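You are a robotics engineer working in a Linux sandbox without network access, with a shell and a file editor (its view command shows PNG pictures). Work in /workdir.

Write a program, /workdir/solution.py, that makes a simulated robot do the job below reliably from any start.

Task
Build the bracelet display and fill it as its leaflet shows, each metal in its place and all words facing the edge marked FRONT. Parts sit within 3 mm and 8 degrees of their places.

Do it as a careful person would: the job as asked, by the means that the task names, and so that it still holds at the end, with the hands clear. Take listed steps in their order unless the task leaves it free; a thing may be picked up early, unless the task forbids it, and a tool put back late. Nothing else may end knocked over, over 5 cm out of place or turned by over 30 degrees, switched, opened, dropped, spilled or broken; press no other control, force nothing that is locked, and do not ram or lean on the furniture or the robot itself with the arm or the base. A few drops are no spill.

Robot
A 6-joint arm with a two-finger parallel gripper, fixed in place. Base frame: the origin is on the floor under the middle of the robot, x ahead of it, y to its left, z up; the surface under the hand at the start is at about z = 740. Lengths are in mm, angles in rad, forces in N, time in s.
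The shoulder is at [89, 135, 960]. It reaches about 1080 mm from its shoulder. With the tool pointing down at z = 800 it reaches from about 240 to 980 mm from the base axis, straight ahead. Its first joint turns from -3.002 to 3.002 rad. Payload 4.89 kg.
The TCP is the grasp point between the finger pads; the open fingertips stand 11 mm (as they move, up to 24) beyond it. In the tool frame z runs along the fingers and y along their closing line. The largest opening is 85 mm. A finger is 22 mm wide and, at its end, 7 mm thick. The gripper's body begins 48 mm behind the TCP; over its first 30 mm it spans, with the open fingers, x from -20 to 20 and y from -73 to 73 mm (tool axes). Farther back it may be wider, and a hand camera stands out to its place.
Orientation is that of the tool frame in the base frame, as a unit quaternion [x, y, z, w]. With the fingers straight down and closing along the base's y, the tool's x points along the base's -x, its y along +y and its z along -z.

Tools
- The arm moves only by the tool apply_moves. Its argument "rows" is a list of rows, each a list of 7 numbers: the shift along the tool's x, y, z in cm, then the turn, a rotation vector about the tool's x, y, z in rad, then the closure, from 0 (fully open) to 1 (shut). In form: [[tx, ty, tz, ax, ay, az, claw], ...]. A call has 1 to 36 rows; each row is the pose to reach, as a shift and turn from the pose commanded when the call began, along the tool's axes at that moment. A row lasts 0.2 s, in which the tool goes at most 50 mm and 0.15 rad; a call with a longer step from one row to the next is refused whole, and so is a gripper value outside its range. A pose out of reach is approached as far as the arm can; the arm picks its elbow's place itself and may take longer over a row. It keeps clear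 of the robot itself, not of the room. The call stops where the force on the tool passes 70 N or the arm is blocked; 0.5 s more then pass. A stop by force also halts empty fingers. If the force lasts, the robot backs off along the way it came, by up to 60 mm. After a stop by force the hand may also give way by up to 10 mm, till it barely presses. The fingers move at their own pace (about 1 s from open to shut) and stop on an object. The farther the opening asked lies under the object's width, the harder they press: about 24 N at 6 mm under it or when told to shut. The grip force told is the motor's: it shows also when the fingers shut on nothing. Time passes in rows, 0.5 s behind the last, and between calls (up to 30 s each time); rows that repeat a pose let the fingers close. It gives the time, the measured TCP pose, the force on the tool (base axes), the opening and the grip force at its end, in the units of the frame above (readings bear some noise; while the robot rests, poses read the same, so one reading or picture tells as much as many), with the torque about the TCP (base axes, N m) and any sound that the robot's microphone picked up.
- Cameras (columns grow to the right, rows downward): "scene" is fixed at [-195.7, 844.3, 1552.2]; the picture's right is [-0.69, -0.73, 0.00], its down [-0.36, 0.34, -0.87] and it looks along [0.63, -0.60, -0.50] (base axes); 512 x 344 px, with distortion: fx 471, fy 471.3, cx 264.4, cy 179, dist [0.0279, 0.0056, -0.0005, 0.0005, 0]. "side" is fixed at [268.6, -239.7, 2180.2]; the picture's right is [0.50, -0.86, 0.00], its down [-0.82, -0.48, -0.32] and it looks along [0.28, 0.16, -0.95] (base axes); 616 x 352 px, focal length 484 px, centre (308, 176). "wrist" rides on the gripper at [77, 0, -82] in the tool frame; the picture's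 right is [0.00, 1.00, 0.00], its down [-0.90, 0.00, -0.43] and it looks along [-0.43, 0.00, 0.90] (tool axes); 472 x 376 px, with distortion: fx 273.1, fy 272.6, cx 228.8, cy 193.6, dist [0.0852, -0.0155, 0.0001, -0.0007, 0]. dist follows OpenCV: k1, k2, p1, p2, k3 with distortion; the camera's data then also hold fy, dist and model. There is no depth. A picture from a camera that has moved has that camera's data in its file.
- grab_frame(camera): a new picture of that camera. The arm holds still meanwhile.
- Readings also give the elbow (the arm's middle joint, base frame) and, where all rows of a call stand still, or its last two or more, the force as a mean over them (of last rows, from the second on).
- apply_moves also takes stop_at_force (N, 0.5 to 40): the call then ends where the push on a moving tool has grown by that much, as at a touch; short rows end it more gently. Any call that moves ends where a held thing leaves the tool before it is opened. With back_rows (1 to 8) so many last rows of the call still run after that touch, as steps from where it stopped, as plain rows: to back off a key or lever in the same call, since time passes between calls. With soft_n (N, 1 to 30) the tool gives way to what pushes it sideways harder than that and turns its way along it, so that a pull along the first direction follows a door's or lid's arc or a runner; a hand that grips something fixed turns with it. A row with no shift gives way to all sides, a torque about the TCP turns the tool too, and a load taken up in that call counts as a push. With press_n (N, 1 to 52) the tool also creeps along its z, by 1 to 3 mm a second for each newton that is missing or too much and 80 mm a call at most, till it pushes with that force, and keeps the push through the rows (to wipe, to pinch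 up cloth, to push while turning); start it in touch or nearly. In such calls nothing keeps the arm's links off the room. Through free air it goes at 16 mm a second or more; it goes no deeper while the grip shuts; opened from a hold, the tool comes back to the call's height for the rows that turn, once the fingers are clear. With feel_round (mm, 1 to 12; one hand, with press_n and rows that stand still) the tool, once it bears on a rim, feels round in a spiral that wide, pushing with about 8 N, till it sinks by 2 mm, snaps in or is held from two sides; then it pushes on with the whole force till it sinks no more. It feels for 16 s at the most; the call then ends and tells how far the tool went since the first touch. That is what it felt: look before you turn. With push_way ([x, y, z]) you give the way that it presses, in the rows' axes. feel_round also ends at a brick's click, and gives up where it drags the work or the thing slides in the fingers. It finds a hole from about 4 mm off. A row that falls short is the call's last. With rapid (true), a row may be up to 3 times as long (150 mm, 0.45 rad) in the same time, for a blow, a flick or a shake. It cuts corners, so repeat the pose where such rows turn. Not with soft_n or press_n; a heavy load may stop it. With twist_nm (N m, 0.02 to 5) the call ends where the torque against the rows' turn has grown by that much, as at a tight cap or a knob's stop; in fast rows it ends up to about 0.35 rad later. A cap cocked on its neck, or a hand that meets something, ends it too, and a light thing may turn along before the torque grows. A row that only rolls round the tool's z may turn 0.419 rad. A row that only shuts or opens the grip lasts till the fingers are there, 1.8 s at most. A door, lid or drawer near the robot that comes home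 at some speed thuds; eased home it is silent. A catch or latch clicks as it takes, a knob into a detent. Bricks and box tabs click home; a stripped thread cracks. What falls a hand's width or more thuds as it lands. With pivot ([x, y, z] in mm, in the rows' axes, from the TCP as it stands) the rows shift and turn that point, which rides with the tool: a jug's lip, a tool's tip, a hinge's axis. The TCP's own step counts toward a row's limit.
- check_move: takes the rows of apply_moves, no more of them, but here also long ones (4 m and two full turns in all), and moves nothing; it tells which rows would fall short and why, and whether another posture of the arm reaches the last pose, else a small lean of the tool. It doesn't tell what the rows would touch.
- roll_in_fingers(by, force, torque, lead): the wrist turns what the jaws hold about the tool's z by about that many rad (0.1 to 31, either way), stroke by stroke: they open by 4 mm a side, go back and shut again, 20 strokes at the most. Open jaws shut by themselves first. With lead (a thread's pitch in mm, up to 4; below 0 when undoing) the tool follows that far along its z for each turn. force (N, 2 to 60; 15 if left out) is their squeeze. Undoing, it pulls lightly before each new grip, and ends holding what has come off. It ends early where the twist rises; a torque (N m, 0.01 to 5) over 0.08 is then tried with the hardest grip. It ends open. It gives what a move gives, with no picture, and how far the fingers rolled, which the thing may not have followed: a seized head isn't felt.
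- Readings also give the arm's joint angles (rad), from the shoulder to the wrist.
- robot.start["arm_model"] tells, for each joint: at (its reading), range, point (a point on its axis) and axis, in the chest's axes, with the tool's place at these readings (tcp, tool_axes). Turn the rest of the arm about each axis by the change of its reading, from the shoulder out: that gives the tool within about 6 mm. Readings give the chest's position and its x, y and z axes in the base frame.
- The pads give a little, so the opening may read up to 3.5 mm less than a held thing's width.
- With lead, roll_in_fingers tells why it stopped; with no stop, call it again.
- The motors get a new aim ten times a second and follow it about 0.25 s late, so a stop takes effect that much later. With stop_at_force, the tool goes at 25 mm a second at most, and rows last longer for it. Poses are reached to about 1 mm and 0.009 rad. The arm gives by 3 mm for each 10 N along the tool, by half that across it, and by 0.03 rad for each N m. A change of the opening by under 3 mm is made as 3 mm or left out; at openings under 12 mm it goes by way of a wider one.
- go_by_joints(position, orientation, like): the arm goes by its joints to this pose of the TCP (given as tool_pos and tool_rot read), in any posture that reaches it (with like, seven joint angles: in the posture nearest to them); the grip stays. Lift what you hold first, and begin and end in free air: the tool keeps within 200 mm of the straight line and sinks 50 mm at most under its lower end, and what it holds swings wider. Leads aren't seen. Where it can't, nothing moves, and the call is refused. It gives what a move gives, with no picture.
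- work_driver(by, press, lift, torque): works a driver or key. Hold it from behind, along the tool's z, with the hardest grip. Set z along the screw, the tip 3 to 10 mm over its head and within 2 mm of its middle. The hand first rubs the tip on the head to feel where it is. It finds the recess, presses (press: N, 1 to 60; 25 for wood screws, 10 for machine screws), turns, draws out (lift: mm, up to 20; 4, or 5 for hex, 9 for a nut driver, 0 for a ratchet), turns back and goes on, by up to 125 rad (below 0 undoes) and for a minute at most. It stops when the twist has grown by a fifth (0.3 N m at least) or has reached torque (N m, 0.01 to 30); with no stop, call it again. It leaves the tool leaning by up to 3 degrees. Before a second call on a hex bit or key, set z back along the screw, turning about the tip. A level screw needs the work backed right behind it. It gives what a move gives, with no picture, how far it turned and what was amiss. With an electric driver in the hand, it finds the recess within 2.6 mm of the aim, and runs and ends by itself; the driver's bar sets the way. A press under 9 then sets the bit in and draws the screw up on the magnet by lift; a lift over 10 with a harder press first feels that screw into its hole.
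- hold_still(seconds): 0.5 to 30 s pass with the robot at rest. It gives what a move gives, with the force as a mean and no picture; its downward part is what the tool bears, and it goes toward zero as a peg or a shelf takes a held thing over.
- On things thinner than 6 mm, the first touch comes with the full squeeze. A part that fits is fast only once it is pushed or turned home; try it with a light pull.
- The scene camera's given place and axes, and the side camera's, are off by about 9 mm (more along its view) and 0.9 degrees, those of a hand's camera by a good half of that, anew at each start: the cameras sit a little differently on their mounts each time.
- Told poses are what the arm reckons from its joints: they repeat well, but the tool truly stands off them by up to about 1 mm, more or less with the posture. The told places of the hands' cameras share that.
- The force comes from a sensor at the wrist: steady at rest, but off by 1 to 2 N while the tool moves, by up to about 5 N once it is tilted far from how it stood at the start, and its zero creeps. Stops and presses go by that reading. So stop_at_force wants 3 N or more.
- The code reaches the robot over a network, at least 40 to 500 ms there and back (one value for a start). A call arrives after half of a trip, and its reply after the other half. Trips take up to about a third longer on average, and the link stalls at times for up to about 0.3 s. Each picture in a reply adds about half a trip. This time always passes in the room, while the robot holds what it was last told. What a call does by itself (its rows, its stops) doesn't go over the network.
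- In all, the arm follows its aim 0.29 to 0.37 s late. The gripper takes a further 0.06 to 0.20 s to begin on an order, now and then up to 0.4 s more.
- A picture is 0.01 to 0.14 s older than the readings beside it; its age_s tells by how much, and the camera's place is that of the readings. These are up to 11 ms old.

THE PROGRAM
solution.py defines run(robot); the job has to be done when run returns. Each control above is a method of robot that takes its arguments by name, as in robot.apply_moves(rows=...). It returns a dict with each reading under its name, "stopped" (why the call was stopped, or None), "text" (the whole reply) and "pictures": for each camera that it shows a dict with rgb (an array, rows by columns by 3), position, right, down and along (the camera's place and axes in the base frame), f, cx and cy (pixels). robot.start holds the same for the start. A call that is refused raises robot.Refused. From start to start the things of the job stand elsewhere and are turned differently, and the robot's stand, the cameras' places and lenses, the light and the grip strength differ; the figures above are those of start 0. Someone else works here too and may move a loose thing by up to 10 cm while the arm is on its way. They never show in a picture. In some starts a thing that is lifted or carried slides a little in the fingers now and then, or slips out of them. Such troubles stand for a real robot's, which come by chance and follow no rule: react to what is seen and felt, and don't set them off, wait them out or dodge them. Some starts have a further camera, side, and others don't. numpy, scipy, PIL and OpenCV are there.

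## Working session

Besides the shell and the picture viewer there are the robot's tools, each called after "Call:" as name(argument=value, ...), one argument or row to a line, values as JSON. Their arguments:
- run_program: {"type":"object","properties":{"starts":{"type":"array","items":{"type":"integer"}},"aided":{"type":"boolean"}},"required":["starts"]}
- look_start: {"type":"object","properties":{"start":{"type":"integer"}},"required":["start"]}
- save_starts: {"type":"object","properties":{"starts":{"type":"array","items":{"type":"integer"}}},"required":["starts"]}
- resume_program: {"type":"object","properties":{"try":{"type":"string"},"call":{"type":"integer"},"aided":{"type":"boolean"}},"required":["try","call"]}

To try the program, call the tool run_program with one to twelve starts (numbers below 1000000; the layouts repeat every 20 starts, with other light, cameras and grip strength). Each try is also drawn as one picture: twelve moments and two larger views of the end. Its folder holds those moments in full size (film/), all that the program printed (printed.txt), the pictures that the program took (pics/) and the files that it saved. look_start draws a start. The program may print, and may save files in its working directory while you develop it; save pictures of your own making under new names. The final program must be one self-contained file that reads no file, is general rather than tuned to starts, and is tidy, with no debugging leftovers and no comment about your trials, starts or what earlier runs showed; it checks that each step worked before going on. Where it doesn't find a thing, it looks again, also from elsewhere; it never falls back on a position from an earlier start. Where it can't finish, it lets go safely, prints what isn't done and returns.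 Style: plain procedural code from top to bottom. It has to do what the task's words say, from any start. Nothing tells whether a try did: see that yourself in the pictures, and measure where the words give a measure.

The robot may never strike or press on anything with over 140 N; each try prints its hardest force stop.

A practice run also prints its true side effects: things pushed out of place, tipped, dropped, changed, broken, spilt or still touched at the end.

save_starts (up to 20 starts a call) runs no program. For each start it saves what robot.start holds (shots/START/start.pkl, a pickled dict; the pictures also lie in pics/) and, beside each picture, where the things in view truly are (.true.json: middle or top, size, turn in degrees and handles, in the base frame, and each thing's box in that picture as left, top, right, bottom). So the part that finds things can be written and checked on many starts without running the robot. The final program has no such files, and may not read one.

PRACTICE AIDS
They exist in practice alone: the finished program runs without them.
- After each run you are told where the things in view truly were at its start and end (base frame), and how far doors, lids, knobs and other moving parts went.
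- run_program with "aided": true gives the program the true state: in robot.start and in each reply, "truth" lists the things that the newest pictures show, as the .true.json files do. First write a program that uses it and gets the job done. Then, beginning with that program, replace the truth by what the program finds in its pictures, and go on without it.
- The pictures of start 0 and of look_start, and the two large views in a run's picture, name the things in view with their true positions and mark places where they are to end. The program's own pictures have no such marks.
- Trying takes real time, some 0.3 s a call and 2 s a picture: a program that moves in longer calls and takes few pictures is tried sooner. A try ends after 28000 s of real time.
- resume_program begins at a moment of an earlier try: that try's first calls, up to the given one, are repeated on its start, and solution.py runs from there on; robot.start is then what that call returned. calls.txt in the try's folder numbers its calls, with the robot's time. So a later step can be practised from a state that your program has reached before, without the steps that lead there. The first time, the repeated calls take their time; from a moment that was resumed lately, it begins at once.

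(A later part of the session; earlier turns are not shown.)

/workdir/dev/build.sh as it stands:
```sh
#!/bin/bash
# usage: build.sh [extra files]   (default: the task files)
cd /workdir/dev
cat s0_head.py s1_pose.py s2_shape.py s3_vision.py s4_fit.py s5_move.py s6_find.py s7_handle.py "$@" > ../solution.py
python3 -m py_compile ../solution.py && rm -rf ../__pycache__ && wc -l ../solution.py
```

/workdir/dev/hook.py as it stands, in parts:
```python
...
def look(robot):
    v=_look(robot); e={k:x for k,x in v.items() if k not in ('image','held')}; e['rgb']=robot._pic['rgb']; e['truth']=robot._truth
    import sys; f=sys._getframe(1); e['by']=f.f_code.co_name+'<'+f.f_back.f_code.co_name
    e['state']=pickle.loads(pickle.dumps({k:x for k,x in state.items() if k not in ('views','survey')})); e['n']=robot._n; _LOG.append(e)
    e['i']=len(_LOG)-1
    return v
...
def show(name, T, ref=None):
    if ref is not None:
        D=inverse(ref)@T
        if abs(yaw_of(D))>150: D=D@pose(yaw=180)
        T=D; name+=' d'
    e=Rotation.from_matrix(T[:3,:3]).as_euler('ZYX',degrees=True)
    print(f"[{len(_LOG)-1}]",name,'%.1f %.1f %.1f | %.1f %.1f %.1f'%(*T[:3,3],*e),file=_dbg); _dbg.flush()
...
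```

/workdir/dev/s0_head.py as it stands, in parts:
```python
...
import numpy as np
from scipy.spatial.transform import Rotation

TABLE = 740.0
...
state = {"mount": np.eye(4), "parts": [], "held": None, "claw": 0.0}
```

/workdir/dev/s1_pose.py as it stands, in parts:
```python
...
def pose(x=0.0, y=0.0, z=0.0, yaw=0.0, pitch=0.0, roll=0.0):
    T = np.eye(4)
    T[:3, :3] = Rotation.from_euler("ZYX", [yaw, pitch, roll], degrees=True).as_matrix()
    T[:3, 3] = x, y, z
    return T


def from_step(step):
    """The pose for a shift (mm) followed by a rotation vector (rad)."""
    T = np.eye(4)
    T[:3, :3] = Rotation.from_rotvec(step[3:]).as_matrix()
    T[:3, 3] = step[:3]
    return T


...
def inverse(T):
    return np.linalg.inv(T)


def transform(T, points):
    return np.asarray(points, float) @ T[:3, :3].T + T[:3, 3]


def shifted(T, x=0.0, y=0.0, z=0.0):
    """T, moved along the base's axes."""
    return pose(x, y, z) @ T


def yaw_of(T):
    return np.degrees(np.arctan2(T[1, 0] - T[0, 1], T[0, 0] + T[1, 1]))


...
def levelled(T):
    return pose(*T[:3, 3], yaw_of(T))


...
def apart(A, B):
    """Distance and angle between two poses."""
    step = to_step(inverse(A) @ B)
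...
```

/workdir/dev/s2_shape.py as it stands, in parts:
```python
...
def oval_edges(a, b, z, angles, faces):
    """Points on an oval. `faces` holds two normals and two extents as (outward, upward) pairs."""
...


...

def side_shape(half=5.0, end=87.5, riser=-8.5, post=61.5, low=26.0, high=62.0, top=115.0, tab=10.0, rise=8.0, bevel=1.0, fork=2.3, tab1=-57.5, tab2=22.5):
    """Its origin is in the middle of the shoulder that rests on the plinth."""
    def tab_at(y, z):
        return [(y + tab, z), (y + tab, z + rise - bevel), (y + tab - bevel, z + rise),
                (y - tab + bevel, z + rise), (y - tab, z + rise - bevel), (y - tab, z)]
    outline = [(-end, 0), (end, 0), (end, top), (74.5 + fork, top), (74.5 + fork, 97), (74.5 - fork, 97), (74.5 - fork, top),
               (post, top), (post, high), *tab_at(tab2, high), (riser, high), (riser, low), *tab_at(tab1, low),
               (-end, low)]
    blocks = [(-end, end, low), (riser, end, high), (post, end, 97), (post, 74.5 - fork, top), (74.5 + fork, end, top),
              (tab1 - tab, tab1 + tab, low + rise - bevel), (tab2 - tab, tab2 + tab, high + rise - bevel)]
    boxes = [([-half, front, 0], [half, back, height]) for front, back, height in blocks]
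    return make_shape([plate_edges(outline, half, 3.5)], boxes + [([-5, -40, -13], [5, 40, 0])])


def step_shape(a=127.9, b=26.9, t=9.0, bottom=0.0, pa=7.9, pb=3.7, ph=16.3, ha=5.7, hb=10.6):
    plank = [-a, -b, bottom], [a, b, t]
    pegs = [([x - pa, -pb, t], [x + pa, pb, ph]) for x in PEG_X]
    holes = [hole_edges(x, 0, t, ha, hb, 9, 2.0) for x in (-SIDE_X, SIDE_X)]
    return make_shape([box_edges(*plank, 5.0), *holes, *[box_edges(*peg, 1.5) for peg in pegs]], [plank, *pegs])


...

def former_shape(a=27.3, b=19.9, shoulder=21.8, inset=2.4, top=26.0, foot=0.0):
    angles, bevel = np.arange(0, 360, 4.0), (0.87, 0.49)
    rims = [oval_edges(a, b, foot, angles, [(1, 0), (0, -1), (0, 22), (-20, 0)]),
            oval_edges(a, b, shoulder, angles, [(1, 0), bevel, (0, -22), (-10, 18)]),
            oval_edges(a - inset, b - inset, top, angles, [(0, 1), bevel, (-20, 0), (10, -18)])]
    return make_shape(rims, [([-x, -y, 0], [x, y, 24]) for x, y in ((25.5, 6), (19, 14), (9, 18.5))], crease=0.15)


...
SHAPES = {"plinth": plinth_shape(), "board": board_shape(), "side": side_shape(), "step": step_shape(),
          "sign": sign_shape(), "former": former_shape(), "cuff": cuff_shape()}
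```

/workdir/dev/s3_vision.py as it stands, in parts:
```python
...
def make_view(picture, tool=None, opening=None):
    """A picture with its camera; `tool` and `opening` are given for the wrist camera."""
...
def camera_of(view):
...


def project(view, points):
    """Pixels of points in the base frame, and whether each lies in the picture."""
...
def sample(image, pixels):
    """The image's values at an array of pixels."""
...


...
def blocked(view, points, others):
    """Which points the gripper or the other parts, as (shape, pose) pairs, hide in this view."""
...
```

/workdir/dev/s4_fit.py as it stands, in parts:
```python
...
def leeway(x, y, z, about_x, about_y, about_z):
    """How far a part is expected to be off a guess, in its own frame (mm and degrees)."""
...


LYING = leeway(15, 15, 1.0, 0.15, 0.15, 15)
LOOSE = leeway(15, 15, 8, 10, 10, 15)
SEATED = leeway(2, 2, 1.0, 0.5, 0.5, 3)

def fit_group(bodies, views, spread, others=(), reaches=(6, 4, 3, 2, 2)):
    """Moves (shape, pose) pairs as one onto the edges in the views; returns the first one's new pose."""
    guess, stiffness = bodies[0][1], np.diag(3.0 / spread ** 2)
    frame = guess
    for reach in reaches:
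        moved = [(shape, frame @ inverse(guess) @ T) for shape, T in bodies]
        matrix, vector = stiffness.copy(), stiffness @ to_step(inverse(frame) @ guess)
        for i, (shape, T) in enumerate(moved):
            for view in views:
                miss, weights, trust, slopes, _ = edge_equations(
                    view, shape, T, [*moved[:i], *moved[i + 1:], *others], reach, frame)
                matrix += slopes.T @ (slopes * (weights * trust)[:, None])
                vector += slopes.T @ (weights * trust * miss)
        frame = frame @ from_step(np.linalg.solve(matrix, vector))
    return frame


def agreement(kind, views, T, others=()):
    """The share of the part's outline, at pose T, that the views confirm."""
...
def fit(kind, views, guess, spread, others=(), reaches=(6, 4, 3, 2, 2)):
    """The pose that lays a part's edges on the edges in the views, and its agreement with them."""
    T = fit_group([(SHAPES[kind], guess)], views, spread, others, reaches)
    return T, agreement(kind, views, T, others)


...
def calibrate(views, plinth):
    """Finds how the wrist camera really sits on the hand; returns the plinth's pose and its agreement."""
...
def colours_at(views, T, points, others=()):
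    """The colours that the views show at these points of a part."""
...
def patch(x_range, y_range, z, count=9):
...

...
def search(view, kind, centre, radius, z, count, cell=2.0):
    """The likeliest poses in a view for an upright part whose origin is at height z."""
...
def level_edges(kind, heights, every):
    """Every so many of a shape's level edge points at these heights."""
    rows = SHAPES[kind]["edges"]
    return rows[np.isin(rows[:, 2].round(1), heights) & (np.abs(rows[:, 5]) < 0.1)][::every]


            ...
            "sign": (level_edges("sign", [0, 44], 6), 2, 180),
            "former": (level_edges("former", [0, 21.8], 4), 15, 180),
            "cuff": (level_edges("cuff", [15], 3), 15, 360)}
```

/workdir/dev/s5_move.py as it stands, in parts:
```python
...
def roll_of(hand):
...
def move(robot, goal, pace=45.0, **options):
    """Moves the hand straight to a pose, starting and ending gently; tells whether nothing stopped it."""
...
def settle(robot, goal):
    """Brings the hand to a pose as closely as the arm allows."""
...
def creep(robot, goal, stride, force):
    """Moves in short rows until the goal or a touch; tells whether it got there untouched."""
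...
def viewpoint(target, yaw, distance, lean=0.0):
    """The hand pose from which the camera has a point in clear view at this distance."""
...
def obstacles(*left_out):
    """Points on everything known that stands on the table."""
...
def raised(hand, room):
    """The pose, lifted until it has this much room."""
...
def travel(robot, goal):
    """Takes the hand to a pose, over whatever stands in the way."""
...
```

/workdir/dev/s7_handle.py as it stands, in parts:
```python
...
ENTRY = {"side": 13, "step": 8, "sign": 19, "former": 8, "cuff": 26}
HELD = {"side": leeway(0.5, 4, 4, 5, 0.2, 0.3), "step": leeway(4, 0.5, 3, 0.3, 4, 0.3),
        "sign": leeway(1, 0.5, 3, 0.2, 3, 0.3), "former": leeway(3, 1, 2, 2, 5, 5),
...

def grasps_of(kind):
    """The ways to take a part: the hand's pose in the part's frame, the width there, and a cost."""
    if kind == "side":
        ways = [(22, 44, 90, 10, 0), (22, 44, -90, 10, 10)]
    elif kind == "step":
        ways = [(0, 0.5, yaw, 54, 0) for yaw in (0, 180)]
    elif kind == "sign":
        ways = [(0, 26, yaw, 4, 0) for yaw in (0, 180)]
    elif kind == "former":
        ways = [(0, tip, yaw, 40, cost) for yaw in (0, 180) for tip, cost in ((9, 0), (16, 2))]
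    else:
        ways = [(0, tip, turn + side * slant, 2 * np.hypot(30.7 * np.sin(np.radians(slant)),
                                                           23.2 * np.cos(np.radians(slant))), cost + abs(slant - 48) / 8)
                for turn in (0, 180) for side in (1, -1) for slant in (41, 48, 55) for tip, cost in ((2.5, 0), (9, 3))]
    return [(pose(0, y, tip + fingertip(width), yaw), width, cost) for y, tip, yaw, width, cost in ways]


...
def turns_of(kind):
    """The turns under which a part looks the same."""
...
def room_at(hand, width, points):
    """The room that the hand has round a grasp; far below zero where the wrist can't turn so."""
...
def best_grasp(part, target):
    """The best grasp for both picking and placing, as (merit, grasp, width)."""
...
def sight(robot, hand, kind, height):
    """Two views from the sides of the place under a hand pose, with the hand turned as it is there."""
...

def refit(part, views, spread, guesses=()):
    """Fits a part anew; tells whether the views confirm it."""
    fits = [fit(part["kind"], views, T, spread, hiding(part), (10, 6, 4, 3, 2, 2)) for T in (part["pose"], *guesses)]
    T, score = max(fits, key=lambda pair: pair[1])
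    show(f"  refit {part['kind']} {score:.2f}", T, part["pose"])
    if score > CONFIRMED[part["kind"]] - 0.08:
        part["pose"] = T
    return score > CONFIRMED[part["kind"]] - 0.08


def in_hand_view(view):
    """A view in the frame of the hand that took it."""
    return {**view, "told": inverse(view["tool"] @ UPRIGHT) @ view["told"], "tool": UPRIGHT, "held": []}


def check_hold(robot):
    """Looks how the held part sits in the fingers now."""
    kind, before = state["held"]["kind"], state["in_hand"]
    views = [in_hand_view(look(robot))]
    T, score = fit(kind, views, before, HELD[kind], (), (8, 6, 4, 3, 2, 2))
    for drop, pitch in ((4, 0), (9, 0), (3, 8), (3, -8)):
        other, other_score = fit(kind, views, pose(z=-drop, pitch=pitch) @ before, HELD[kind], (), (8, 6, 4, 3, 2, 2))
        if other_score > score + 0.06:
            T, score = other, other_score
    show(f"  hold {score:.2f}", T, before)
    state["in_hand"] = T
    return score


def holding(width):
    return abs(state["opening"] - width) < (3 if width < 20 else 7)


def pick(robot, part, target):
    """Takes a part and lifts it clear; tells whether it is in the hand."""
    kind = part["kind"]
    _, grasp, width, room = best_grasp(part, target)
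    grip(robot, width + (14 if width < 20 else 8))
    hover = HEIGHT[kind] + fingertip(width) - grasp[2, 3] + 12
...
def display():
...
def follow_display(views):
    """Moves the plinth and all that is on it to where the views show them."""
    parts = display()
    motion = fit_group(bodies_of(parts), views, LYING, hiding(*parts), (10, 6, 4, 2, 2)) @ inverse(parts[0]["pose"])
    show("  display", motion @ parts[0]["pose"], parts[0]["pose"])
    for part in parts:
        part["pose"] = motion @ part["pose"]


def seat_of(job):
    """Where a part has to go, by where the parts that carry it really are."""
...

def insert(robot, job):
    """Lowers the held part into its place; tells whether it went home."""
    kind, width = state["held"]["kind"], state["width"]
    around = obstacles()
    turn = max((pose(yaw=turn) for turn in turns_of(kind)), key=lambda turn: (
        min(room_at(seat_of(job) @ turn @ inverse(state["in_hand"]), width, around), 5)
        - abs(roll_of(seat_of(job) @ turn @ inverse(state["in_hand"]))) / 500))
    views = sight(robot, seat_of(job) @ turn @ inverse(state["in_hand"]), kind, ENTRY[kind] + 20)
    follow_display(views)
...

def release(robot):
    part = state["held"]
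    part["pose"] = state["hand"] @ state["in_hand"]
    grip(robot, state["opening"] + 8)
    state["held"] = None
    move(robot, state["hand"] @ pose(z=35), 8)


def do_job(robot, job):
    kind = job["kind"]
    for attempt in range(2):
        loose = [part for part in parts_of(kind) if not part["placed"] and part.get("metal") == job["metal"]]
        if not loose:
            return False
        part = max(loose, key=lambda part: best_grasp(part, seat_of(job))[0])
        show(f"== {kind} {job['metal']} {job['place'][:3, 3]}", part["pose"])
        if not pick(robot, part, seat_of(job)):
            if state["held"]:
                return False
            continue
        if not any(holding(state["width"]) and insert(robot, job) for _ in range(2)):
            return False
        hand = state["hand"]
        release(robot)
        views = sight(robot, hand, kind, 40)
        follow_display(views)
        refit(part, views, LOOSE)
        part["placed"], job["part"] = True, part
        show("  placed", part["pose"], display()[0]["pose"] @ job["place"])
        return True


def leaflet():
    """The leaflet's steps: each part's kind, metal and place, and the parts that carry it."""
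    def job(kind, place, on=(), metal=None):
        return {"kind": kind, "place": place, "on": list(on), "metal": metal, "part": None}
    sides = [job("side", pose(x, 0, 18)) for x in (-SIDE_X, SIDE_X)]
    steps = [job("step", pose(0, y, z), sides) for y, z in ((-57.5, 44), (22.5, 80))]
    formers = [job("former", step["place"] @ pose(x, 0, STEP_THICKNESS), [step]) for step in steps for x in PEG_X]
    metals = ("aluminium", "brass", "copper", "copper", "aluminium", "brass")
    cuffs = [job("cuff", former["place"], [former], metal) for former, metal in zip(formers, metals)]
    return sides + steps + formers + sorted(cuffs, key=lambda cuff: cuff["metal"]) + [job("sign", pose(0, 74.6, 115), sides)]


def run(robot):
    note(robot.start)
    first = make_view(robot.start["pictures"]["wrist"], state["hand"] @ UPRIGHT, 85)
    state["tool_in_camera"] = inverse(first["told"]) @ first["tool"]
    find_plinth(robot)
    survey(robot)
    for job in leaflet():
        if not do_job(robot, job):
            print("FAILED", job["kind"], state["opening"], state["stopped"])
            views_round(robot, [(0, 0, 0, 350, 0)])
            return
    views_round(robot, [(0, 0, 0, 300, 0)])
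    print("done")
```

```bash
cd /workdir/dev; python3 - <<'E'
import re
def sub(f,a,b,n=1):
    s=open(f).read(); assert a in s,(f,a); open(f,'w').write(s.replace(a,b) if n==0 else s.replace(a,b,n))
sub('s2_shape.py','half=5.0, end=87.5, riser=-8.5, post=61.5, low=26.0, high=62.0, top=115.0, tab=10.0, rise=8.0, bevel=1.0','half=4.96, end=87.5, riser=-8.35, post=61.5, low=25.9, high=62.2, top=115.0, tab=10.0, rise=7.7, bevel=0.5')
sub('s2_shape.py','a=127.9, b=26.9, t=9.0, bottom=0.0, pa=7.9, pb=3.7, ph=16.3, ha=5.7, hb=10.6','a=127.9, b=26.95, t=9.0, bottom=0.0, pa=8.1, pb=3.65, ph=16.0, ha=5.95, hb=10.75')
sub('s2_shape.py','a=27.3, b=19.9, shoulder=21.8, inset=2.4, top=26.0, foot=0.0','a=27.4, b=20.05, shoulder=21.5, inset=2.6, top=26.0, foot=0.2')
sub('s4_fit.py','''    return rows[np.isin(rows[:, 2].round(1), heights) & (np.abs(rows[:, 5]) < 0.1)][::every]''',
'''    return rows[(np.abs(rows[:, 2:3] - heights) < 0.4).any(1) & (np.abs(rows[:, 5]) < 0.1)][::every]''')
sub('s4_fit.py','[0, 21.8]','[0, 21.5]')
sub('s4_fit.py','''def fit_group(bodies, views, spread, others=(), reaches=(6, 4, 3, 2, 2)):
    """Moves (shape, pose) pairs as one onto the edges in the views; returns the first one's new pose."""
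    guess, stiffness = bodies[0][1], np.diag(3.0 / spread ** 2)
    frame = guess
''','''def fit_motion(bodies, views, guess, spread, others=(), reaches=(6, 4, 3, 2, 2)):
    """The motion that lays (shape, pose) pairs on the edges in the views; `spread` holds in the frame `guess`."""
    frame, stiffness = guess, np.diag(3.0 / spread ** 2)
''')
sub('s4_fit.py','''        frame = frame @ from_step(np.linalg.solve(matrix, vector))
    return frame
''','''        frame = frame @ from_step(np.linalg.solve(matrix, vector))
    return frame @ inverse(guess)
''')
sub('s4_fit.py','T = fit_group([(SHAPES[kind], guess)], views, spread, others, reaches)','T = fit_motion([(SHAPES[kind], guess)], views, guess, spread, others, reaches) @ guess')
sub('s7_handle.py','motion = fit_group(bodies_of(parts), views, LYING, hiding(*parts), (10, 6, 4, 2, 2)) @ inverse(parts[0]["pose"])','motion = fit_motion(bodies_of(parts), views, parts[0]["pose"], LYING, hiding(*parts), (10, 6, 4, 2, 2))')
E
cat > s6_find.py <<'E'


# ---------------------------------------------------------------- finding the parts

COUNT = {"board": 2, "side": 2, "step": 2, "sign": 1, "former": 6, "cuff": 6}
REST_HEIGHT = {"plinth": 0, "board": 0, "side": 24, "step": 18, "sign": 12, "former": 4, "cuff": 4}
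CONFIRMED = {"plinth": 0.45, "board": 0.4, "side": 0.42, "step": 0.38, "sign": 0.4, "former": 0.33, "cuff": 0.28}
# How each metal tints what it mirrors: the logarithms of red over green and of blue over green.
TINTS = {"aluminium": (0.0, 0.0), "brass": (0.47, -1.2), "copper": (0.85, -0.62)}


def parts_of(kind):
    return [part for part in state["parts"] if part["kind"] == kind]


def bodies_of(parts):
    return [(SHAPES[part["kind"]], part["pose"]) for part in parts]


def all_but(*parts):
    return [other for other in state["parts"] if not any(other is part for part in parts)]


def hiding(*parts):
    """The other known parts, which may hide these."""
    return bodies_of(all_but(state["held"], *parts))


def aim_of(view):
    """The point of the table in the middle of a view."""
    camera = camera_of(view)
    return camera[:3, 3] + camera[:3, 2] * (TABLE - camera[2, 3]) / camera[2, 2]


def bearing(point):
    return np.degrees(np.arctan2(point[1], point[0]))


def lettering(views, T, points, others):
    """How much the brightness varies over these points of a part, as it does where words stand."""
    colours = colours_at(views, T, points, others)
    return np.std(np.log(colours.mean(1) + 4)) if len(colours) > 30 else 0.0


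def sign_words(views, T):
    x, z = np.meshgrid(np.linspace(-100, 100, 60), np.linspace(14, 32, 7))
    facing = [view for view in views if transform(inverse(T), camera_of(view)[:3, 3])[1] < -40]
    return lettering(facing, T, np.c_[x.ravel(), np.full(x.size, -2.5), z.ravel()], ())


def tints_of(cuff, views):
    """Compares the colours on a cuff's wall with those of the ground that the wall mirrors."""
    T, rows, tints = cuff["pose"], oval_edges(29.8, 22.3, 7.5, np.linspace(130, 410, 57), [(1, 0)]), []
    for view in views:
        to_eye = transform(inverse(T), camera_of(view)[:3, 3]) - rows[:, :3]
        slant = (to_eye * rows[:, 6:9]).sum(1) / np.linalg.norm(to_eye, axis=1)
        out, seen, colours = np.sign(slant)[:, None] * rows[:, 6:9], np.abs(slant) > 0.25, []
        for points in (transform(T, rows[:, :3] + out), transform(T, rows[:, :3] + 9 * out - [0, 0, 7.5])):
            pixels, inside = project(view, points)
            seen &= inside & ~blocked(view, points, hiding(cuff))
            colours.append(np.log(sample(view["image"], pixels) + 1))
        ratio = (colours[0] - colours[1])[seen]
        tints.append(ratio[:, [0, 2]] - ratio[:, [1]])
    return np.vstack(tints)


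def name_metals(cuffs, views):
    """Adds what the views show of these cuffs' colours, and shares the metals out, two cuffs to each."""
    for cuff in cuffs:
        cuff["tints"] = np.vstack([cuff.get("tints", np.zeros((1, 2))), tints_of(cuff, views)])
    cuffs, metals = parts_of("cuff"), 2 * list(TINTS)
    if cuffs:
        misfit = [[np.sum((np.median(cuff["tints"], axis=0) - TINTS[metal]) ** 2)
                   + 100 * (cuff["placed"] and cuff["metal"] != metal) for metal in metals] for cuff in cuffs]
        for i, j in zip(*linear_sum_assignment(misfit)):
            cuffs[i]["metal"] = metals[j]


def looks_right(kind, views, T):
    """Whether the colours and the pose suit a part of this kind."""
    if kind == "former":
        top = colours_at(views, T, patch((-17, 17), (-10, 10), 26, 5), hiding())
        return len(top) > 10 and np.percentile(top.mean(1), 70) < 0.6 * state["plinth_light"]
    if kind == "cuff":
        return all(apart(T, other["pose"])[0] > 35 or other["placed"] for other in parts_of("former"))
    return True


def discover(kind, views):
    """Adds the parts of a kind that the views show and that aren't known yet."""
    fits = []
    for view in views:
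        radius = 1.1 * (camera_of(view)[2, 3] - TABLE)
        for _, guess in search(view, kind, aim_of(view), radius, TABLE + REST_HEIGHT[kind], 8):
            if not any(apart(guess, T)[0] < 8 and score > CONFIRMED[kind] + 0.1 for T, score in fits):
                fits.append(fit(kind, views, guess, LYING if kind == "board" else LOOSE, hiding()))
    for T, score in sorted(fits, key=lambda pair: -pair[1]):
        known = parts_of(kind)
        if (score > CONFIRMED[kind] and len(known) < COUNT[kind] and looks_right(kind, views, T)
                and all(apart(T, other["pose"])[0] > (150 if kind == "board" else 30) for other in known)):
            if kind == "sign":
                T = max(T, T @ pose(yaw=180), key=lambda turned: sign_words(views, turned))
            state["parts"].append({"kind": kind, "pose": T, "placed": False, "metal": None})
            show(f"found {kind} {score:.2f}", T)


def refit(part, views, spread):
    """Fits a part anew; tells whether the views confirm it."""
    T, score = fit(part["kind"], views, part["pose"], spread, hiding(part), (10, 6, 4, 3, 2, 2))
    show(f"  refit {part['kind']} {score:.2f}", T, part["pose"])
    if score > CONFIRMED[part["kind"]] - 0.08:
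        part["pose"] = T
    return score > CONFIRMED[part["kind"]] - 0.08


def in_sight(part, views):
    """Whether a view has nearly all of a part in it."""
    points = transform(part["pose"], SHAPES[part["kind"]]["edges"][::4, :3])
    return any(np.mean(project(view, points)[1] & ~blocked(view, points, hiding(part))) > 0.8 for view in views)


def take_stock(views, kinds):
    """Forgets the loose parts that are gone from their places, and adds those that are new."""
    for kind in kinds:
        for part in parts_of(kind):
            if not part["placed"] and part is not state["held"] and in_sight(part, views):
                if not refit(part, views, LYING if kind == "board" else LOOSE):
                    state["parts"] = all_but(part)
        if len(parts_of(kind)) < COUNT[kind]:
            discover(kind, views)
    name_metals([cuff for cuff in parts_of("cuff") if not cuff["placed"] and cuff is not state["held"]], views)
    for cuff in parts_of("cuff"):
        show(f"  {cuff['metal']} {np.round(np.median(cuff['tints'], axis=0), 2)} {len(cuff['tints'])}", cuff["pose"])


def view_from(robot, hand):
    travel(robot, hand)
    return look(robot)


def views_round(robot, centre, spots):
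    """Views of spots round a point, each as (away from the robot, to its left, turn, distance, lean)."""
    frame = pose(*centre[:2], TABLE + 18, bearing(centre))
    return [view_from(robot, raised(viewpoint(transform(frame, [x, y, 0]), yaw_of(frame) + turn, distance, lean), 20))
            for x, y, turn, distance, lean in spots]


def find_plinth(robot):
    """Finds the plinth and its FRONT, and calibrates the wrist camera on it."""
    scene = make_view(robot.start["pictures"]["scene"])
    T = search(scene, "plinth", (450, 0), 800, TABLE, 3, 4.0)[0][1]
    views = [view_from(robot, viewpoint(T[:3, 3], bearing(T[:, 3]), 370))]
    T = search(views[0], "plinth", T[:3, 3], 150, TABLE, 1, 3.0)[0][1]
    views += views_round(robot, T[:3, 3], [(0, -60, 0, 300, 25), (0, -170, 0, 330, 0), (0, -50, -110, 230, 0),
                                           (-40, 0, 0, 190, 0), (0, 50, 90, 230, 0), (0, 170, 0, 330, 0)])
    T, score = calibrate(views, T)
    words = [lettering(views, T @ pose(yaw=turn), patch((-22, 22), (-90, -80), 18, 15), ()) for turn in (0, 180)]
    state["parts"].append({"kind": "plinth", "pose": T @ pose(yaw=180 * np.argmax(words)), "placed": True})
    state["plinth_light"] = np.median(colours_at(views, T, patch((-90, 90), (-70, 70), 18)).mean(1))
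    show(f"plinth {score:.2f} {np.round(words, 2)}", state["parts"][0]["pose"])


def survey(robot):
    centre = state["parts"][0]["pose"][:3, 3]
    views = views_round(robot, centre, [(-90, 290, 0, 350, 0), (-30, 350, 30, 300, 15), (80, 300, -30, 300, 0)])
    take_stock(views, ("side", "step", "sign", "board"))
    views = views_round(robot, centre, [(x, y, 0, 260, 0) for x, y in (
        (130, -210), (-10, -210), (-150, -210), (-150, -370), (-10, -370), (130, -370))])
    take_stock(views, ("board", "former", "cuff"))


def look_round(robot, place, kind):
    """Takes stock of the parts near a place where one of this kind wasn't as expected."""
    small = kind in ("former", "cuff")
    distance = 250 if small else 340
    views = views_round(robot, place, [(-60, -70, 0, distance, 0), (-60, 70, 0, distance, 10), (50, 0, 0, distance, 0)])
    take_stock(views, ("former", "cuff") if small else ("side", "step", "sign"))
E
sed -i 's/^from scipy.spatial.transform import Rotation/from scipy.optimize import linear_sum_assignment\nfrom scipy.spatial.transform import Rotation/' s0_head.py
python3 - <<'E'
def sub(f,a,b,n=1):
    s=open(f).read(); assert a in s,(f,a); open(f,'w').write(s.replace(a,b,n))
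def cut(f,a,b,new):
    s=open(f).read(); i=s.index(a); j=s.index(b,i) if b else len(s); open(f,'w').write(s[:i]+new+s[j:])
f='/workdir/dev/s7_handle.py'
cut(f,'HELD = {','\n\n\ndef grasps_of','''# How a held part may have moved, in the hand's frame: hardly, by sliding, or by sliding and tipping.
FIRM = leeway(0.05, 0.5, 0.05, 0.05, 0.05, 0.3)
SLID = leeway(3, 0.5, 4, 0.05, 0.05, 0.3)
TIPPED = leeway(3, 0.5, 4, 0.1, 6, 0.3)''')
cut(f,'def refit(','def in_hand_view','')
cut(f,'def check_hold','def holding','''def check_hold(robot):
    """Looks how the held part sits in the fingers now; a slip has to show clearly to be believed."""
    kind, before = state["held"]["kind"], state["in_hand"]
    views, oval = [in_hand_view(look(robot))], leeway(0, 0, 0, 2, 0, 4) * (kind in ("former", "cuff"))

    def trial(start, spread):
        T = fit_motion([(SHAPES[kind], start @ before)], views, np.eye(4), spread + oval, (), (8, 6, 4, 3, 2, 2))
        return agreement(kind, views, T @ start @ before), T @ start @ before
    shifts = [pose(x, 0, z) for x, z in ((0, 0), (0, -4), (0, -9), (0, 4), (4, 0), (-4, 0))]
    tips = [pose(z=z, pitch=pitch) for z in (0, -5) for pitch in (-14, -6, 0, 6, 14)]
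    best = trial(np.eye(4), FIRM)
    scores = [best[0]]
    for starts, spread in ((shifts, SLID), (tips, TIPPED)):
        other = max((trial(start, spread) for start in starts), key=lambda pair: pair[0])
        scores.append(other[0])
        if other[0] > best[0] + 0.05:
            best = other
    show(f"  hold {np.round(scores, 2)}", best[1] @ inverse(before))
    state["in_hand"] = best[1]
    return best[0]


''')
cut(f,'def insert','def release','''def lower(robot, kind, target):
    """Lowers the held part onto its place, trying round it where it lands on a rim; tells whether it went in."""
    hand = target @ inverse(state["in_hand"])
    for x, y in ((0, 0), (1.2, 0), (-1.2, 0), (0, 1.1), (0, -1.1), (2.4, 0), (-2.4, 0)):
        aim = shifted(hand, *levelled(hand)[:3, :3] @ [x, y, 0])
        settle(robot, shifted(aim, z=ENTRY[kind] + 3))
        creep(robot, shifted(aim, z=-3), 1.0, 4)
        show(f"  down {x} {y} " + str(state["stopped"])[:18], state["hand"], hand)
        if state["hand"][2, 3] - hand[2, 3] < 2.5:
            return True
        move(robot, shifted(state["hand"], z=hand[2, 3] + ENTRY[kind] + 3 - state["hand"][2, 3]), 5)
    return False


def insert(robot, job):
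    """Brings the held part into its place; tells whether it went home."""
    kind, width = state["held"]["kind"], state["width"]
    around = obstacles()
    turn = max((pose(yaw=turn) for turn in turns_of(kind)), key=lambda turn: (
        min(room_at(seat_of(job) @ turn @ inverse(state["in_hand"]), width, around), 5)
        - abs(roll_of(seat_of(job) @ turn @ inverse(state["in_hand"]))) / 500))
    views = sight(robot, seat_of(job) @ turn @ inverse(state["in_hand"]), kind, ENTRY[kind] + 20)
    follow_display(views)
    for carrier in job["on"]:
        refit(carrier["part"], views, SEATED)
    target = seat_of(job) @ turn
    travel(robot, shifted(target, z=ENTRY[kind] + 14) @ inverse(state["in_hand"]))
    if not holding(width):
        return False
    check_hold(robot)
    return lower(robot, kind, target)


''')
cut(f,'def do_job','def leaflet','''def do_job(robot, job):
    kind = job["kind"]
    for attempt in range(4):
        loose = [part for part in parts_of(kind) if not part["placed"] and part["metal"] == job["metal"]]
        if not loose:
            survey(robot)
            continue
        part = max(loose, key=lambda part: best_grasp(part, seat_of(job))[0])
        show(f"== {kind} {job['metal']} {job['place'][:3, 3]}", part["pose"])
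        if not pick(robot, part, seat_of(job)):
            if state["held"]:
                return False
            look_round(robot, part["pose"][:3, 3], kind)
            continue
        if not any(holding(state["width"]) and insert(robot, job) for _ in range(2)):
            return False
        hand = state["hand"]
        release(robot)
        views = sight(robot, hand, kind, 40)
        follow_display(views)
        refit(part, views, LOOSE)
        part["placed"], job["part"] = True, part
        show("  placed", part["pose"], display()[0]["pose"] @ job["place"])
        return True


''')
sub(f,'views_round(robot, [(0, 0, 0, 350, 0)])','views_round(robot, display()[0]["pose"][:3, 3], [(0, 0, 0, 350, 0)])')
sub(f,'views_round(robot, [(0, 0, 0, 300, 0)])','views_round(robot, display()[0]["pose"][:3, 3], [(0, 0, 0, 300, 0)])')
E
cd /workdir/dev; ./build.sh hook.py; python3 t_hold.py side '009*' '010*';  python3 t_hold.py former '010*'
```

```text
1154 ../solution.py

s/010_start0 [19] 0.51 (0.2 -0.0 -0.0|0.0 0.0 -0.0) [22] 0.57 (0.2 -0.0 -0.0|-0.1 0.0 -0.0) [23] 0.58 (0.3 -0.0 -0.0|-0.1 0.0 -0.0) [24] 0.43 (0.4 -0.8 6.6|0.1 0.0 -0.0) [27] 0.59 (0.3 -3.2 7.2|-0.0 0.0 -3.1) [28] 0.58 (0.2 -3.2 7.2|-0.1 0.0 -3.1) [29] 0.54 (0.2 -0.8 6.0|-0.1 0.0 -0.4) 
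s/010_start0 [35] 0.56 (0.2 -0.0 0.0|0.0 0.0 -0.0) [38] 0.56 (0.3 -0.0 0.0|0.0 0.0 -0.0) [39] 0.56 (0.3 -0.0 0.0|0.1 0.0 -0.0) [40] 0.51 (0.4 -0.4 3.8|0.3 0.0 -0.0) 
s/010_start3 [19] 0.55 (0.3 -0.0 0.0|0.1 -0.0 -0.0) [22] 0.57 (0.3 -0.0 0.0|0.2 0.0 -0.0) [23] 0.56 (0.3 -0.0 0.0|0.3 0.0 -0.0) 
s/010_start0 [66] 0.69 (0.0 -0.0 0.0|-0.0 -0.0 -0.0) [69] 0.65 (0.0 -0.0 0.0|-0.1 -0.0 -0.0) [70] 0.67 (0.0 -0.0 0.0|-0.1 -0.0 -0.0) [71] 0.74 (-0.7 -0.1 0.5|0.7 2.5 -0.1) 
s/010_start0 [77] 0.69 (0.0 0.3 0.0|-0.0 -0.0 0.4) [80] 0.51 (0.0 0.3 0.0|0.0 -0.0 0.5) [81] 0.55 (0.0 0.3 0.0|0.1 -0.0 0.4) 
```

Call:
run_program(
  starts=[0,3,1,2],
  aided=true,
)

```text
start 0: the program ran to its end; ended at 1044 s after 730 calls; force stops 0; side effects: none; picture: runs/011_start0/film.png
truly, at the start (base frame, mm): display plinth middle [667.0, -17.0, 749.0], turned -169.0 degrees; stepped side middle [758.0, 305.0, 815.0], turned -8.0 degrees; cuff former middle [715.0, -235.0, 761.0], turned -90.0 degrees; aluminium wide cuff middle [573.0, -235.0, 755.0], turned -90.0 degrees; stepped side middle [799.0, 299.0, 815.0], turned -8.0 degrees; cuff former middle [715.0, -325.0, 761.0], turned -90.0 degrees; brass wide cuff middle [563.0, -359.0, 755.0], turned -123.0 degrees; cuff former middle [720.0, -432.0, 761.0], turned 9.0 degrees; cuff former middle [813.0, -447.0, 761.0], turned -25.0 degrees; display step middle [647.0, 319.0, 766.0], turned -98.0 degrees; cuff former middle [785.0, -235.0, 761.0], turned -90.0 degrees; copper wide cuff middle [643.0, -415.0, 755.0], turned -90.0 degrees; display step middle [567.0, 330.0, 766.0], turned -98.0 degrees; cuff former middle [785.0, -325.0, 761.0], turned -90.0 degrees; aluminium wide cuff middle [643.0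, -235.0, 755.0], turned -90.0 degrees; brass wide cuff middle [643.0, -325.0, 755.0], turned -90.0 degrees
truly, at the end (base frame, mm): display plinth middle [667.0, -17.0, 749.0], turned -169.0 degrees; stepped side middle [778.0, 4.0, 809.0], turned -169.0 degrees; cuff former middle [656.0, 39.0, 806.0], turned -169.0 degrees; aluminium wide cuff middle [671.0, -37.0, 837.0], turned -165.0 degrees; stepped side middle [556.0, -39.0, 810.0], turned -169.0 degrees; cuff former middle [590.0, 25.0, 806.0], turned -169.0 degrees; brass wide cuff middle [603.0, -51.0, 837.0], turned -167.0 degrees; cuff former middle [724.0, 51.0, 806.0], turned 11.0 degrees; cuff former middle [604.0, -53.0, 842.0], turned 11.0 degrees; display step middle [671.0, -40.0, 829.0], turned -169.0 degrees; cuff former middle [738.0, -27.0, 842.0], turned -168.0 degrees; copper wide cuff middle [656.0, 40.0, 801.0], turned -169.0 degrees; display step middle [656.0, 38.0, 793.0], turned -169.0 degrees; cuff former middle [671.0, -40.0, 842.0], turned -168.0 degrees; aluminium wide cuff middle [590.0, 27.0, 801.0], turned -169.0 degrees; brass wide cuff middle [723.0, 53.0, 800.0], turned -166.0 degrees
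done
cpu 59

start 3: the program ran to its end; ended at 985 s after 607 calls; force stops 0; side effects: display cuff4 is still touched; picture: runs/011_start3/film.png
truly, at the start (base frame, mm): display plinth middle [538.0, 424.0, 749.0], turned 21.0 degrees; stepped side middle [396.0, 748.0, 815.0], turned 46.0 degrees; cuff former middle [743.0, 336.0, 761.0], turned -46.0 degrees; aluminium wide cuff middle [664.0, 189.0, 755.0], turned -179.0 degrees; stepped side middle [425.0, 778.0, 815.0], turned 46.0 degrees; cuff former middle [806.0, 271.0, 761.0], turned -46.0 degrees; brass wide cuff middle [648.0, 40.0, 747.0], turned -158.0 degrees; cuff former middle [868.0, 206.0, 761.0], turned -46.0 degrees; cuff former middle [928.0, 242.0, 761.0], turned 47.0 degrees; display step middle [318.0, 667.0, 766.0], turned -44.0 degrees; cuff former middle [794.0, 384.0, 761.0], turned -46.0 degrees; copper wide cuff middle [816.0, 156.0, 755.0], turned -46.0 degrees; display step middle [262.0, 610.0, 766.0], turned -44.0 degrees; cuff former middle [856.0, 319.0, 761.0], turned -46.0 degrees; aluminium wide cuff middle [691.0, 286.0, 755.0], turned -46.0 degrees; brass wide cuff middle [754.0, 221.0, 755.0], turned -46.0 degrees
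truly, at the end (base frame, mm): display plinth middle [538.0, 424.0, 749.0], turned 21.0 degrees; stepped side middle [433.0, 384.0, 809.0], turned 21.0 degrees; cuff former middle [559.0, 371.0, 806.0], turned -158.0 degrees; aluminium wide cuff middle [495.0, 345.0, 800.0], turned 22.0 degrees; stepped side middle [644.0, 466.0, 809.0], turned 21.0 degrees; cuff former middle [623.0, 395.0, 806.0], turned -159.0 degrees; brass wide cuff middle [648.0, 40.0, 747.0], turned -158.0 degrees; cuff former middle [530.0, 446.0, 842.0], turned -156.0 degrees; cuff former middle [466.0, 422.0, 842.0], turned 22.0 degrees; display step middle [530.0, 446.0, 828.0], turned -159.0 degrees; cuff former middle [496.0, 347.0, 806.0], turned -158.0 degrees; copper wide cuff middle [816.0, 156.0, 755.0], turned -46.0 degrees; display step middle [559.0, 371.0, 792.0], turned -159.0 degrees; cuff former middle [594.0, 471.0, 842.0], turned -159.0 degrees; aluminium wide cuff middle [517.0, 442.0, 995.0], turned 176.0 degrees; brass wide cuff middle [754.0, 221.0, 755.0], turned -46.0 degrees
FAILED cuff 1.9 None
cpu 48

start 1: the program ran to its end; ended at 1208 s after 630 calls; force stops 0; side effects: none; picture: runs/011_start1/film.png
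truly, at the start (base frame, mm): display plinth middle [478.0, 462.0, 749.0], turned -41.0 degrees; stepped side middle [302.0, 773.0, 815.0], turned 45.0 degrees; cuff former middle [672.0, 339.0, 761.0], turned -45.0 degrees; aluminium wide cuff middle [444.0, 242.0, 747.0], turned -13.0 degrees; stepped side middle [332.0, 802.0, 815.0], turned 45.0 degrees; cuff former middle [735.0, 276.0, 761.0], turned -45.0 degrees; brass wide cuff middle [558.0, 221.0, 755.0], turned 122.0 degrees; cuff former middle [818.0, 241.0, 761.0], turned -68.0 degrees; cuff former middle [914.0, 269.0, 758.0], turned 55.0 degrees; display step middle [223.0, 694.0, 766.0], turned -45.0 degrees; cuff former middle [703.0, 403.0, 761.0], turned 24.0 degrees; copper wide cuff middle [630.0, 4.0, 747.0], turned -53.0 degrees; display step middle [166.0, 637.0, 766.0], turned -45.0 degrees; cuff former middle [785.0, 171.0, 761.0], turned 123.0 degrees; aluminium wide cuff middle [601.0, 316.0, 755.0], turned -126.0 degrees; brass wide cuff middle [660.0, 166.0, 755.0], turned 80.0 degrees
truly, at the end (base frame, mm): display plinth middle [478.0, 462.0, 749.0], turned -41.0 degrees; stepped side middle [393.0, 537.0, 809.0], turned -41.0 degrees; cuff former middle [494.0, 480.0, 842.0], turned 139.0 degrees; aluminium wide cuff middle [492.0, 479.0, 836.0], turned -41.0 degrees; stepped side middle [564.0, 388.0, 809.0], turned -41.0 degrees; cuff former middle [492.0, 374.0, 806.0], turned 139.0 degrees; brass wide cuff middle [440.0, 417.0, 800.0], turned -37.0 degrees; cuff former middle [441.0, 419.0, 806.0], turned 140.0 degrees; cuff former middle [545.0, 435.0, 842.0], turned -39.0 degrees; display step middle [494.0, 480.0, 828.0], turned 139.0 degrees; cuff former middle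 [443.0, 524.0, 842.0], turned -40.0 degrees; copper wide cuff middle [630.0, 4.0, 747.0], turned -53.0 degrees; display step middle [441.0, 419.0, 792.0], turned 139.0 degrees; cuff former middle [390.0, 464.0, 806.0], turned -40.0 degrees; aluminium wide cuff middle [388.0, 462.0, 800.0], turned -40.0 degrees; brass wide cuff middle [629.0, 180.0, 755.0], turned 84.0 degrees
FAILED cuff 0.0 None
cpu 47

start 2: the program ran to its end; ended at 705 s after 416 calls; force stops 0; side effects: none; picture: runs/011_start2/film.png
truly, at the start (base frame, mm): display plinth middle [680.0, -121.0, 749.0], turned 82.0 degrees; stepped side middle [761.0, 217.0, 815.0], turned -2.0 degrees; cuff former middle [715.0, -335.0, 761.0], turned -90.0 degrees; aluminium wide cuff middle [470.0, -321.0, 747.0], turned -10.0 degrees; stepped side middle [803.0, 216.0, 815.0], turned -2.0 degrees; cuff former middle [715.0, -425.0, 761.0], turned -90.0 degrees; brass wide cuff middle [558.0, -512.0, 755.0], turned -44.0 degrees; cuff former middle [715.0, -515.0, 761.0], turned -90.0 degrees; cuff former middle [785.0, -515.0, 761.0], turned -90.0 degrees; display step middle [649.0, 220.0, 766.0], turned -92.0 degrees; cuff former middle [816.0, -339.0, 761.0], turned 91.0 degrees; copper wide cuff middle [643.0, -515.0, 755.0], turned -90.0 degrees; display step middle [569.0, 223.0, 766.0], turned -92.0 degrees; cuff former middle [818.0, -435.0, 761.0], turned 23.0 degrees; aluminium wide cuff middle [621.0, -323.0, 755.0], turned -80.0 degrees; brass wide cuff middle [643.0, -425.0, 755.0], turned -90.0 degrees
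truly, at the end (base frame, mm): display plinth middle [680.0, -121.0, 749.0], turned 82.0 degrees; stepped side middle [664.0, -233.0, 809.0], turned 82.0 degrees; cuff former middle [746.0, -62.0, 806.0], turned 83.0 degrees; aluminium wide cuff middle [470.0, -321.0, 747.0], turned -10.0 degrees; stepped side middle [695.0, -9.0, 809.0], turned 82.0 degrees; cuff former middle [727.0, -197.0, 806.0], turned 83.0 degrees; brass wide cuff middle [558.0, -512.0, 755.0], turned -44.0 degrees; cuff former middle [737.0, -130.0, 806.0], turned 82.0 degrees; cuff former middle [771.0, -520.0, 761.0], turned -87.0 degrees; display step middle [658.0, -119.0, 828.0], turned 82.0 degrees; cuff former middle [816.0, -339.0, 761.0], turned 91.0 degrees; copper wide cuff middle [643.0, -515.0, 755.0], turned -90.0 degrees; display step middle [737.0, -130.0, 792.0], turned 82.0 degrees; cuff former middle [648.0, -186.0, 842.0], turned -97.0 degrees; aluminium wide cuff middle [621.0, -323.0, 755.0], turned -80.0 degrees; brass wide cuff middle [643.0, -425.0, 755.0], turned -90.0 degrees
FAILED former 0.0 None
cpu 39
```

View /workdir/runs/011_start0/film.png

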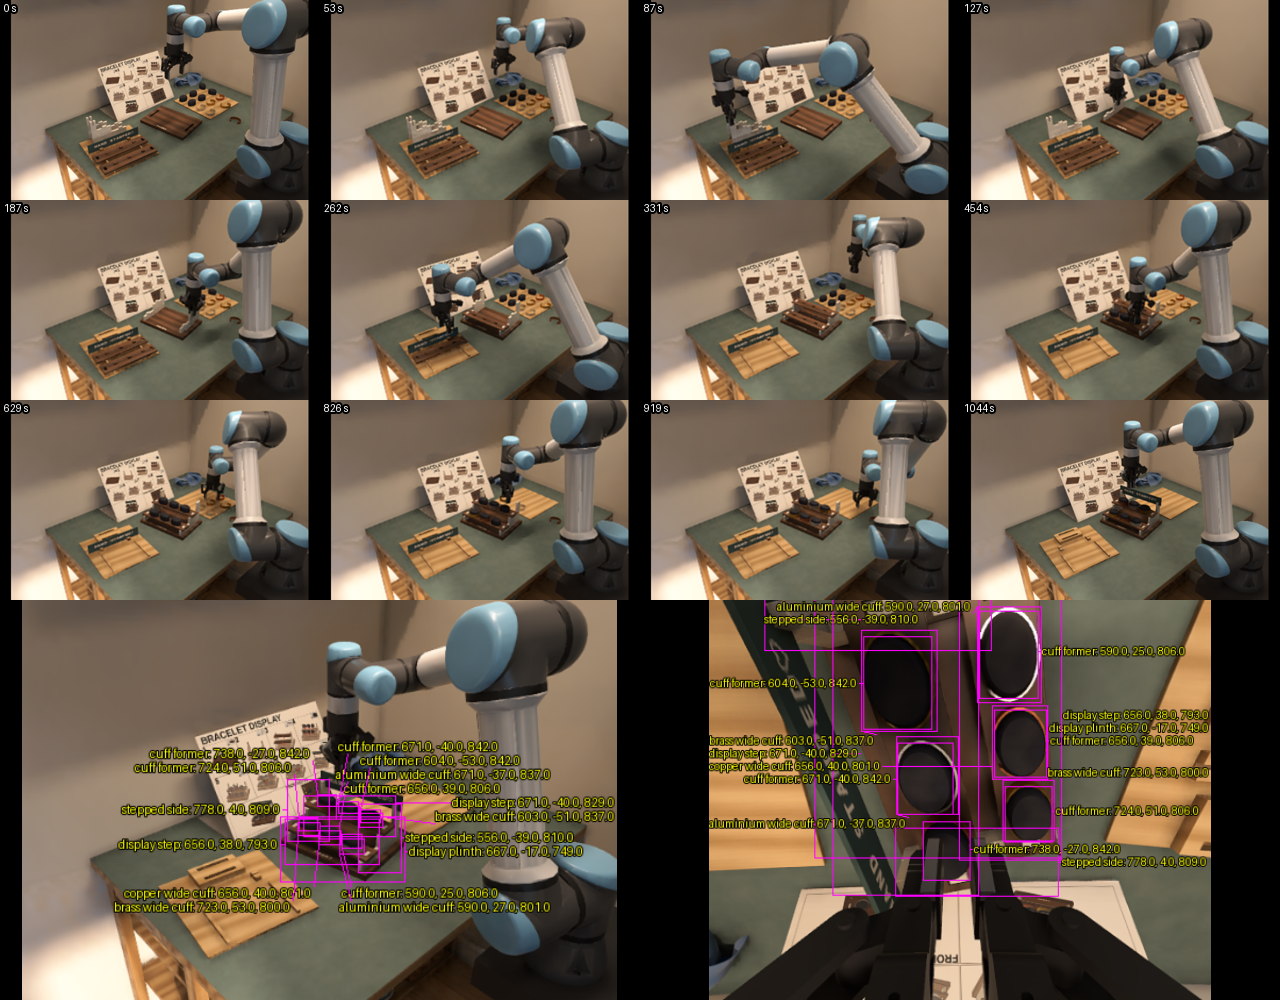

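```bash
cd /workdir/runs; grep -v 'refit side\|refit step\|display d\|alumin.*\[.*|.*XX' 011_start0/dbg.txt | sed -n '/== cuff/,$p' | cut -c1-110
```

```text
[105] == cuff aluminium [-68.  -57.5  53. ] 646.1 -326.0 745.6 | -90.5 0.8 3.6
[107]   refit cuff 0.48 d 0.1 -1.0 0.7 | -0.8 -3.0 -1.4
  grasp yaw 48 z 23 room 4.2
[108]   refit cuff 0.47 d -0.7 -0.0 1.3 | -0.1 1.5 -1.2
[109]   hold [0.38 0.57 0.58] 0.3 0.3 0.2 | -0.6 0.0 0.1
[111]   refit former 0.67 d 0.0 -0.0 0.1 | 0.4 0.0 0.1
[112]   hold [0.55 0.56 0.58] -0.0 0.1 -0.0 | 0.5 0.0 0.1
[112]   down 0 0 stopped in row 33: d 0.2 0.2 0.7 | -0.1 0.1 -0.2
[114]   refit cuff 0.64 d -0.2 -0.3 0.8 | 2.0 -0.6 0.6
[114]   placed d -0.0 0.1 1.0 | 2.0 -0.8 0.5
[114] == cuff aluminium [ 0.  22.5 89. ] 575.7 -234.4 744.8 | -90.4 -1.7 2.1
[116]   refit cuff 0.41 d 0.3 0.4 1.9 | 0.1 1.2 0.4
  grasp yaw 48 z 23 room 4.0
[117]   refit cuff 0.61 d 0.1 -1.4 1.9 | 0.5 0.6 -2.8
[118]   hold [0.54 0.56 0.61] 0.7 -0.1 -1.4 | -2.9 -2.0 0.0
[120]   refit former 0.65 d -0.1 -0.0 -0.1 | 0.3 0.0 0.2
[121]   hold [0.62 0.63 0.64] -0.0 0.0 -0.0 | 0.4 0.0 0.0
[121]   down 0 0 stopped in row 32: d -0.4 -0.1 0.3 | 0.0 0.1 -0.1
[123]   refit cuff 0.46 d -0.2 0.9 0.7 | 2.2 -0.4 6.2
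[123]   placed d 0.2 0.8 1.0 | 3.5 -0.4 6.2
[123] == cuff brass [  0.  -57.5  53. ] 644.8 -415.2 747.9 | -90.8 -0.1 -0.6
[125]   refit cuff 0.71 d -0.0 -0.0 0.4 | 1.0 0.1 0.5
  grasp yaw 48 z 23 room 4.5
[126]   refit cuff 0.64 d -0.1 -0.0 -0.1 | -0.1 0.1 -0.2
[127]   hold [0.47 0.54 0.56] -0.3 -0.2 0.1 | -0.1 -0.0 0.0
[129]   refit former 0.73 d 0.2 -0.1 0.0 | 0.0 0.0 -0.1
[130]   hold [0.54 0.56 0.6 ] 0.4 -0.0 -0.8 | -0.2 -0.8 0.1
[130]   down 0 0 stopped in row 32: d 0.6 0.4 0.4 | 0.0 -0.1 -0.2
[132]   refit cuff 0.53 d -0.6 -0.6 0.0 | 1.9 1.6 -0.1
[132]   placed d 0.2 0.6 0.2 | 1.6 1.4 -0.0
[132] == cuff brass [68.  22.5 89. ] 564.1 -362.5 744.3 | -122.3 -2.2 -0.5
[134]   refit cuff 0.22 d 0.3 -0.5 -0.0 | 1.1 -1.4 -2.1
  grasp yaw 48 z 23 room 4.2
[135]   refit cuff 0.30 d -0.3 0.2 0.1 | -0.5 1.4 1.1
[136]   hold [0.38 0.47 0.57] -1.3 -0.4 2.7 | -3.3 -1.0 1.5
[138]   refit former 0.78 d 0.0 -0.0 -0.1 | -0.6 -0.0 -0.1
[139]   hold [0.53 0.61 0.62] -0.5 -0.1 0.5 | -0.1 0.0 0.6
[139]   down 0 0 stopped in row 31: d -0.1 -0.5 1.1 | -0.1 0.3 -0.1
[141]   refit cuff 0.63 d -0.0 -0.3 0.2 | 1.7 0.3 1.1
[141]   placed d 1.3 -0.3 1.3 | 1.8 0.4 0.9
[141] == cuff copper [ 68.  -57.5  53. ] 645.3 -235.0 747.5 | -89.5 -0.4 1.2
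[143]   refit cuff 0.61 d 0.2 -0.6 0.9 | -0.6 0.6 -1.7
  grasp yaw -48 z 23 room 4.4
[144]   refit cuff 0.62 d -0.1 0.0 -0.2 | -0.1 0.1 -0.0
[145]   hold [0.66 0.67 0.67] -0.0 -0.3 -0.0 | 0.1 0.0 -0.0
[147]   refit former 0.76 d 0.2 -0.2 -0.0 | -0.2 -0.0 -0.0
[148]   hold [0.75 0.76 0.74] -0.0 -0.1 -0.0 | 0.1 0.0 0.2
[148]   down 0 0 stopped in row 31: d -0.1 -0.1 1.3 | -0.0 0.0 0.0
[150]   refit cuff 0.60 d -0.2 0.2 0.6 | -0.0 -0.7 0.4
[150]   placed d -0.6 0.5 1.8 | 0.2 -0.7 0.6
[150] == cuff copper [-68.   22.5  89. ] 441.9 -278.6 742.9 | 16.0 0.4 -2.1
[152]   refit cuff 0.73 d -0.6 -0.4 -2.4 | -1.6 0.0 2.3
  grasp yaw -48 z 23 room 4.6
[153]   refit cuff 0.70 d 0.1 0.0 0.0 | 0.0 -0.1 -0.1
[154]   hold [0.57 0.58 0.63] 0.3 0.3 -1.1 | 2.2 -1.7 0.6
[156]   refit former 0.61 d -0.0 -0.0 -0.0 | 0.5 -0.1 0.2
[157]   hold [0.69 0.69 0.69] -0.0 0.2 -0.0 | 0.2 0.0 -0.2
[157]   down 0 0 stopped in row 23: d -0.0 0.1 10.2 | 0.0 -0.1 -0.1
[157]   down 1.2 0 stopped in row 33: d 0.9 0.4 -0.2 | -0.1 0.3 0.4
[159]   refit cuff 0.63 d -0.4 -0.0 1.6 | -2.9 0.0 -0.9
[159]   placed d 0.9 0.0 1.3 | -1.7 -0.2 -0.3
[159] == sign None [  0.   74.6 115. ] 711.1 310.2 751.5 | -97.8 -0.1 -0.0
[161]   refit sign 0.62 d -0.1 -0.1 1.1 | 0.1 0.1 -0.1
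  grasp yaw 0 z 50 room 34.0
[162]   refit sign 0.67 d -0.1 -0.0 0.0 | 0.0 0.1 0.1
[163]   hold [0.54 0.55 0.55] -0.0 0.0 0.0 | 0.3 -0.0 0.0
[166]   hold [0.46 0.48 0.56] 0.4 0.3 -3.8 | 0.2 10.1 0.0
[166]   down 0 0 None d -0.3 -0.1 -2.8 | 0.2 0.1 0.0
[168]   refit sign 0.60 d 0.8 -0.5 3.2 | -0.2 -0.1 -0.0
[168]   placed d 2.0 -0.8 0.3 | -0.1 0.1 0.1
done
cpu 59
```

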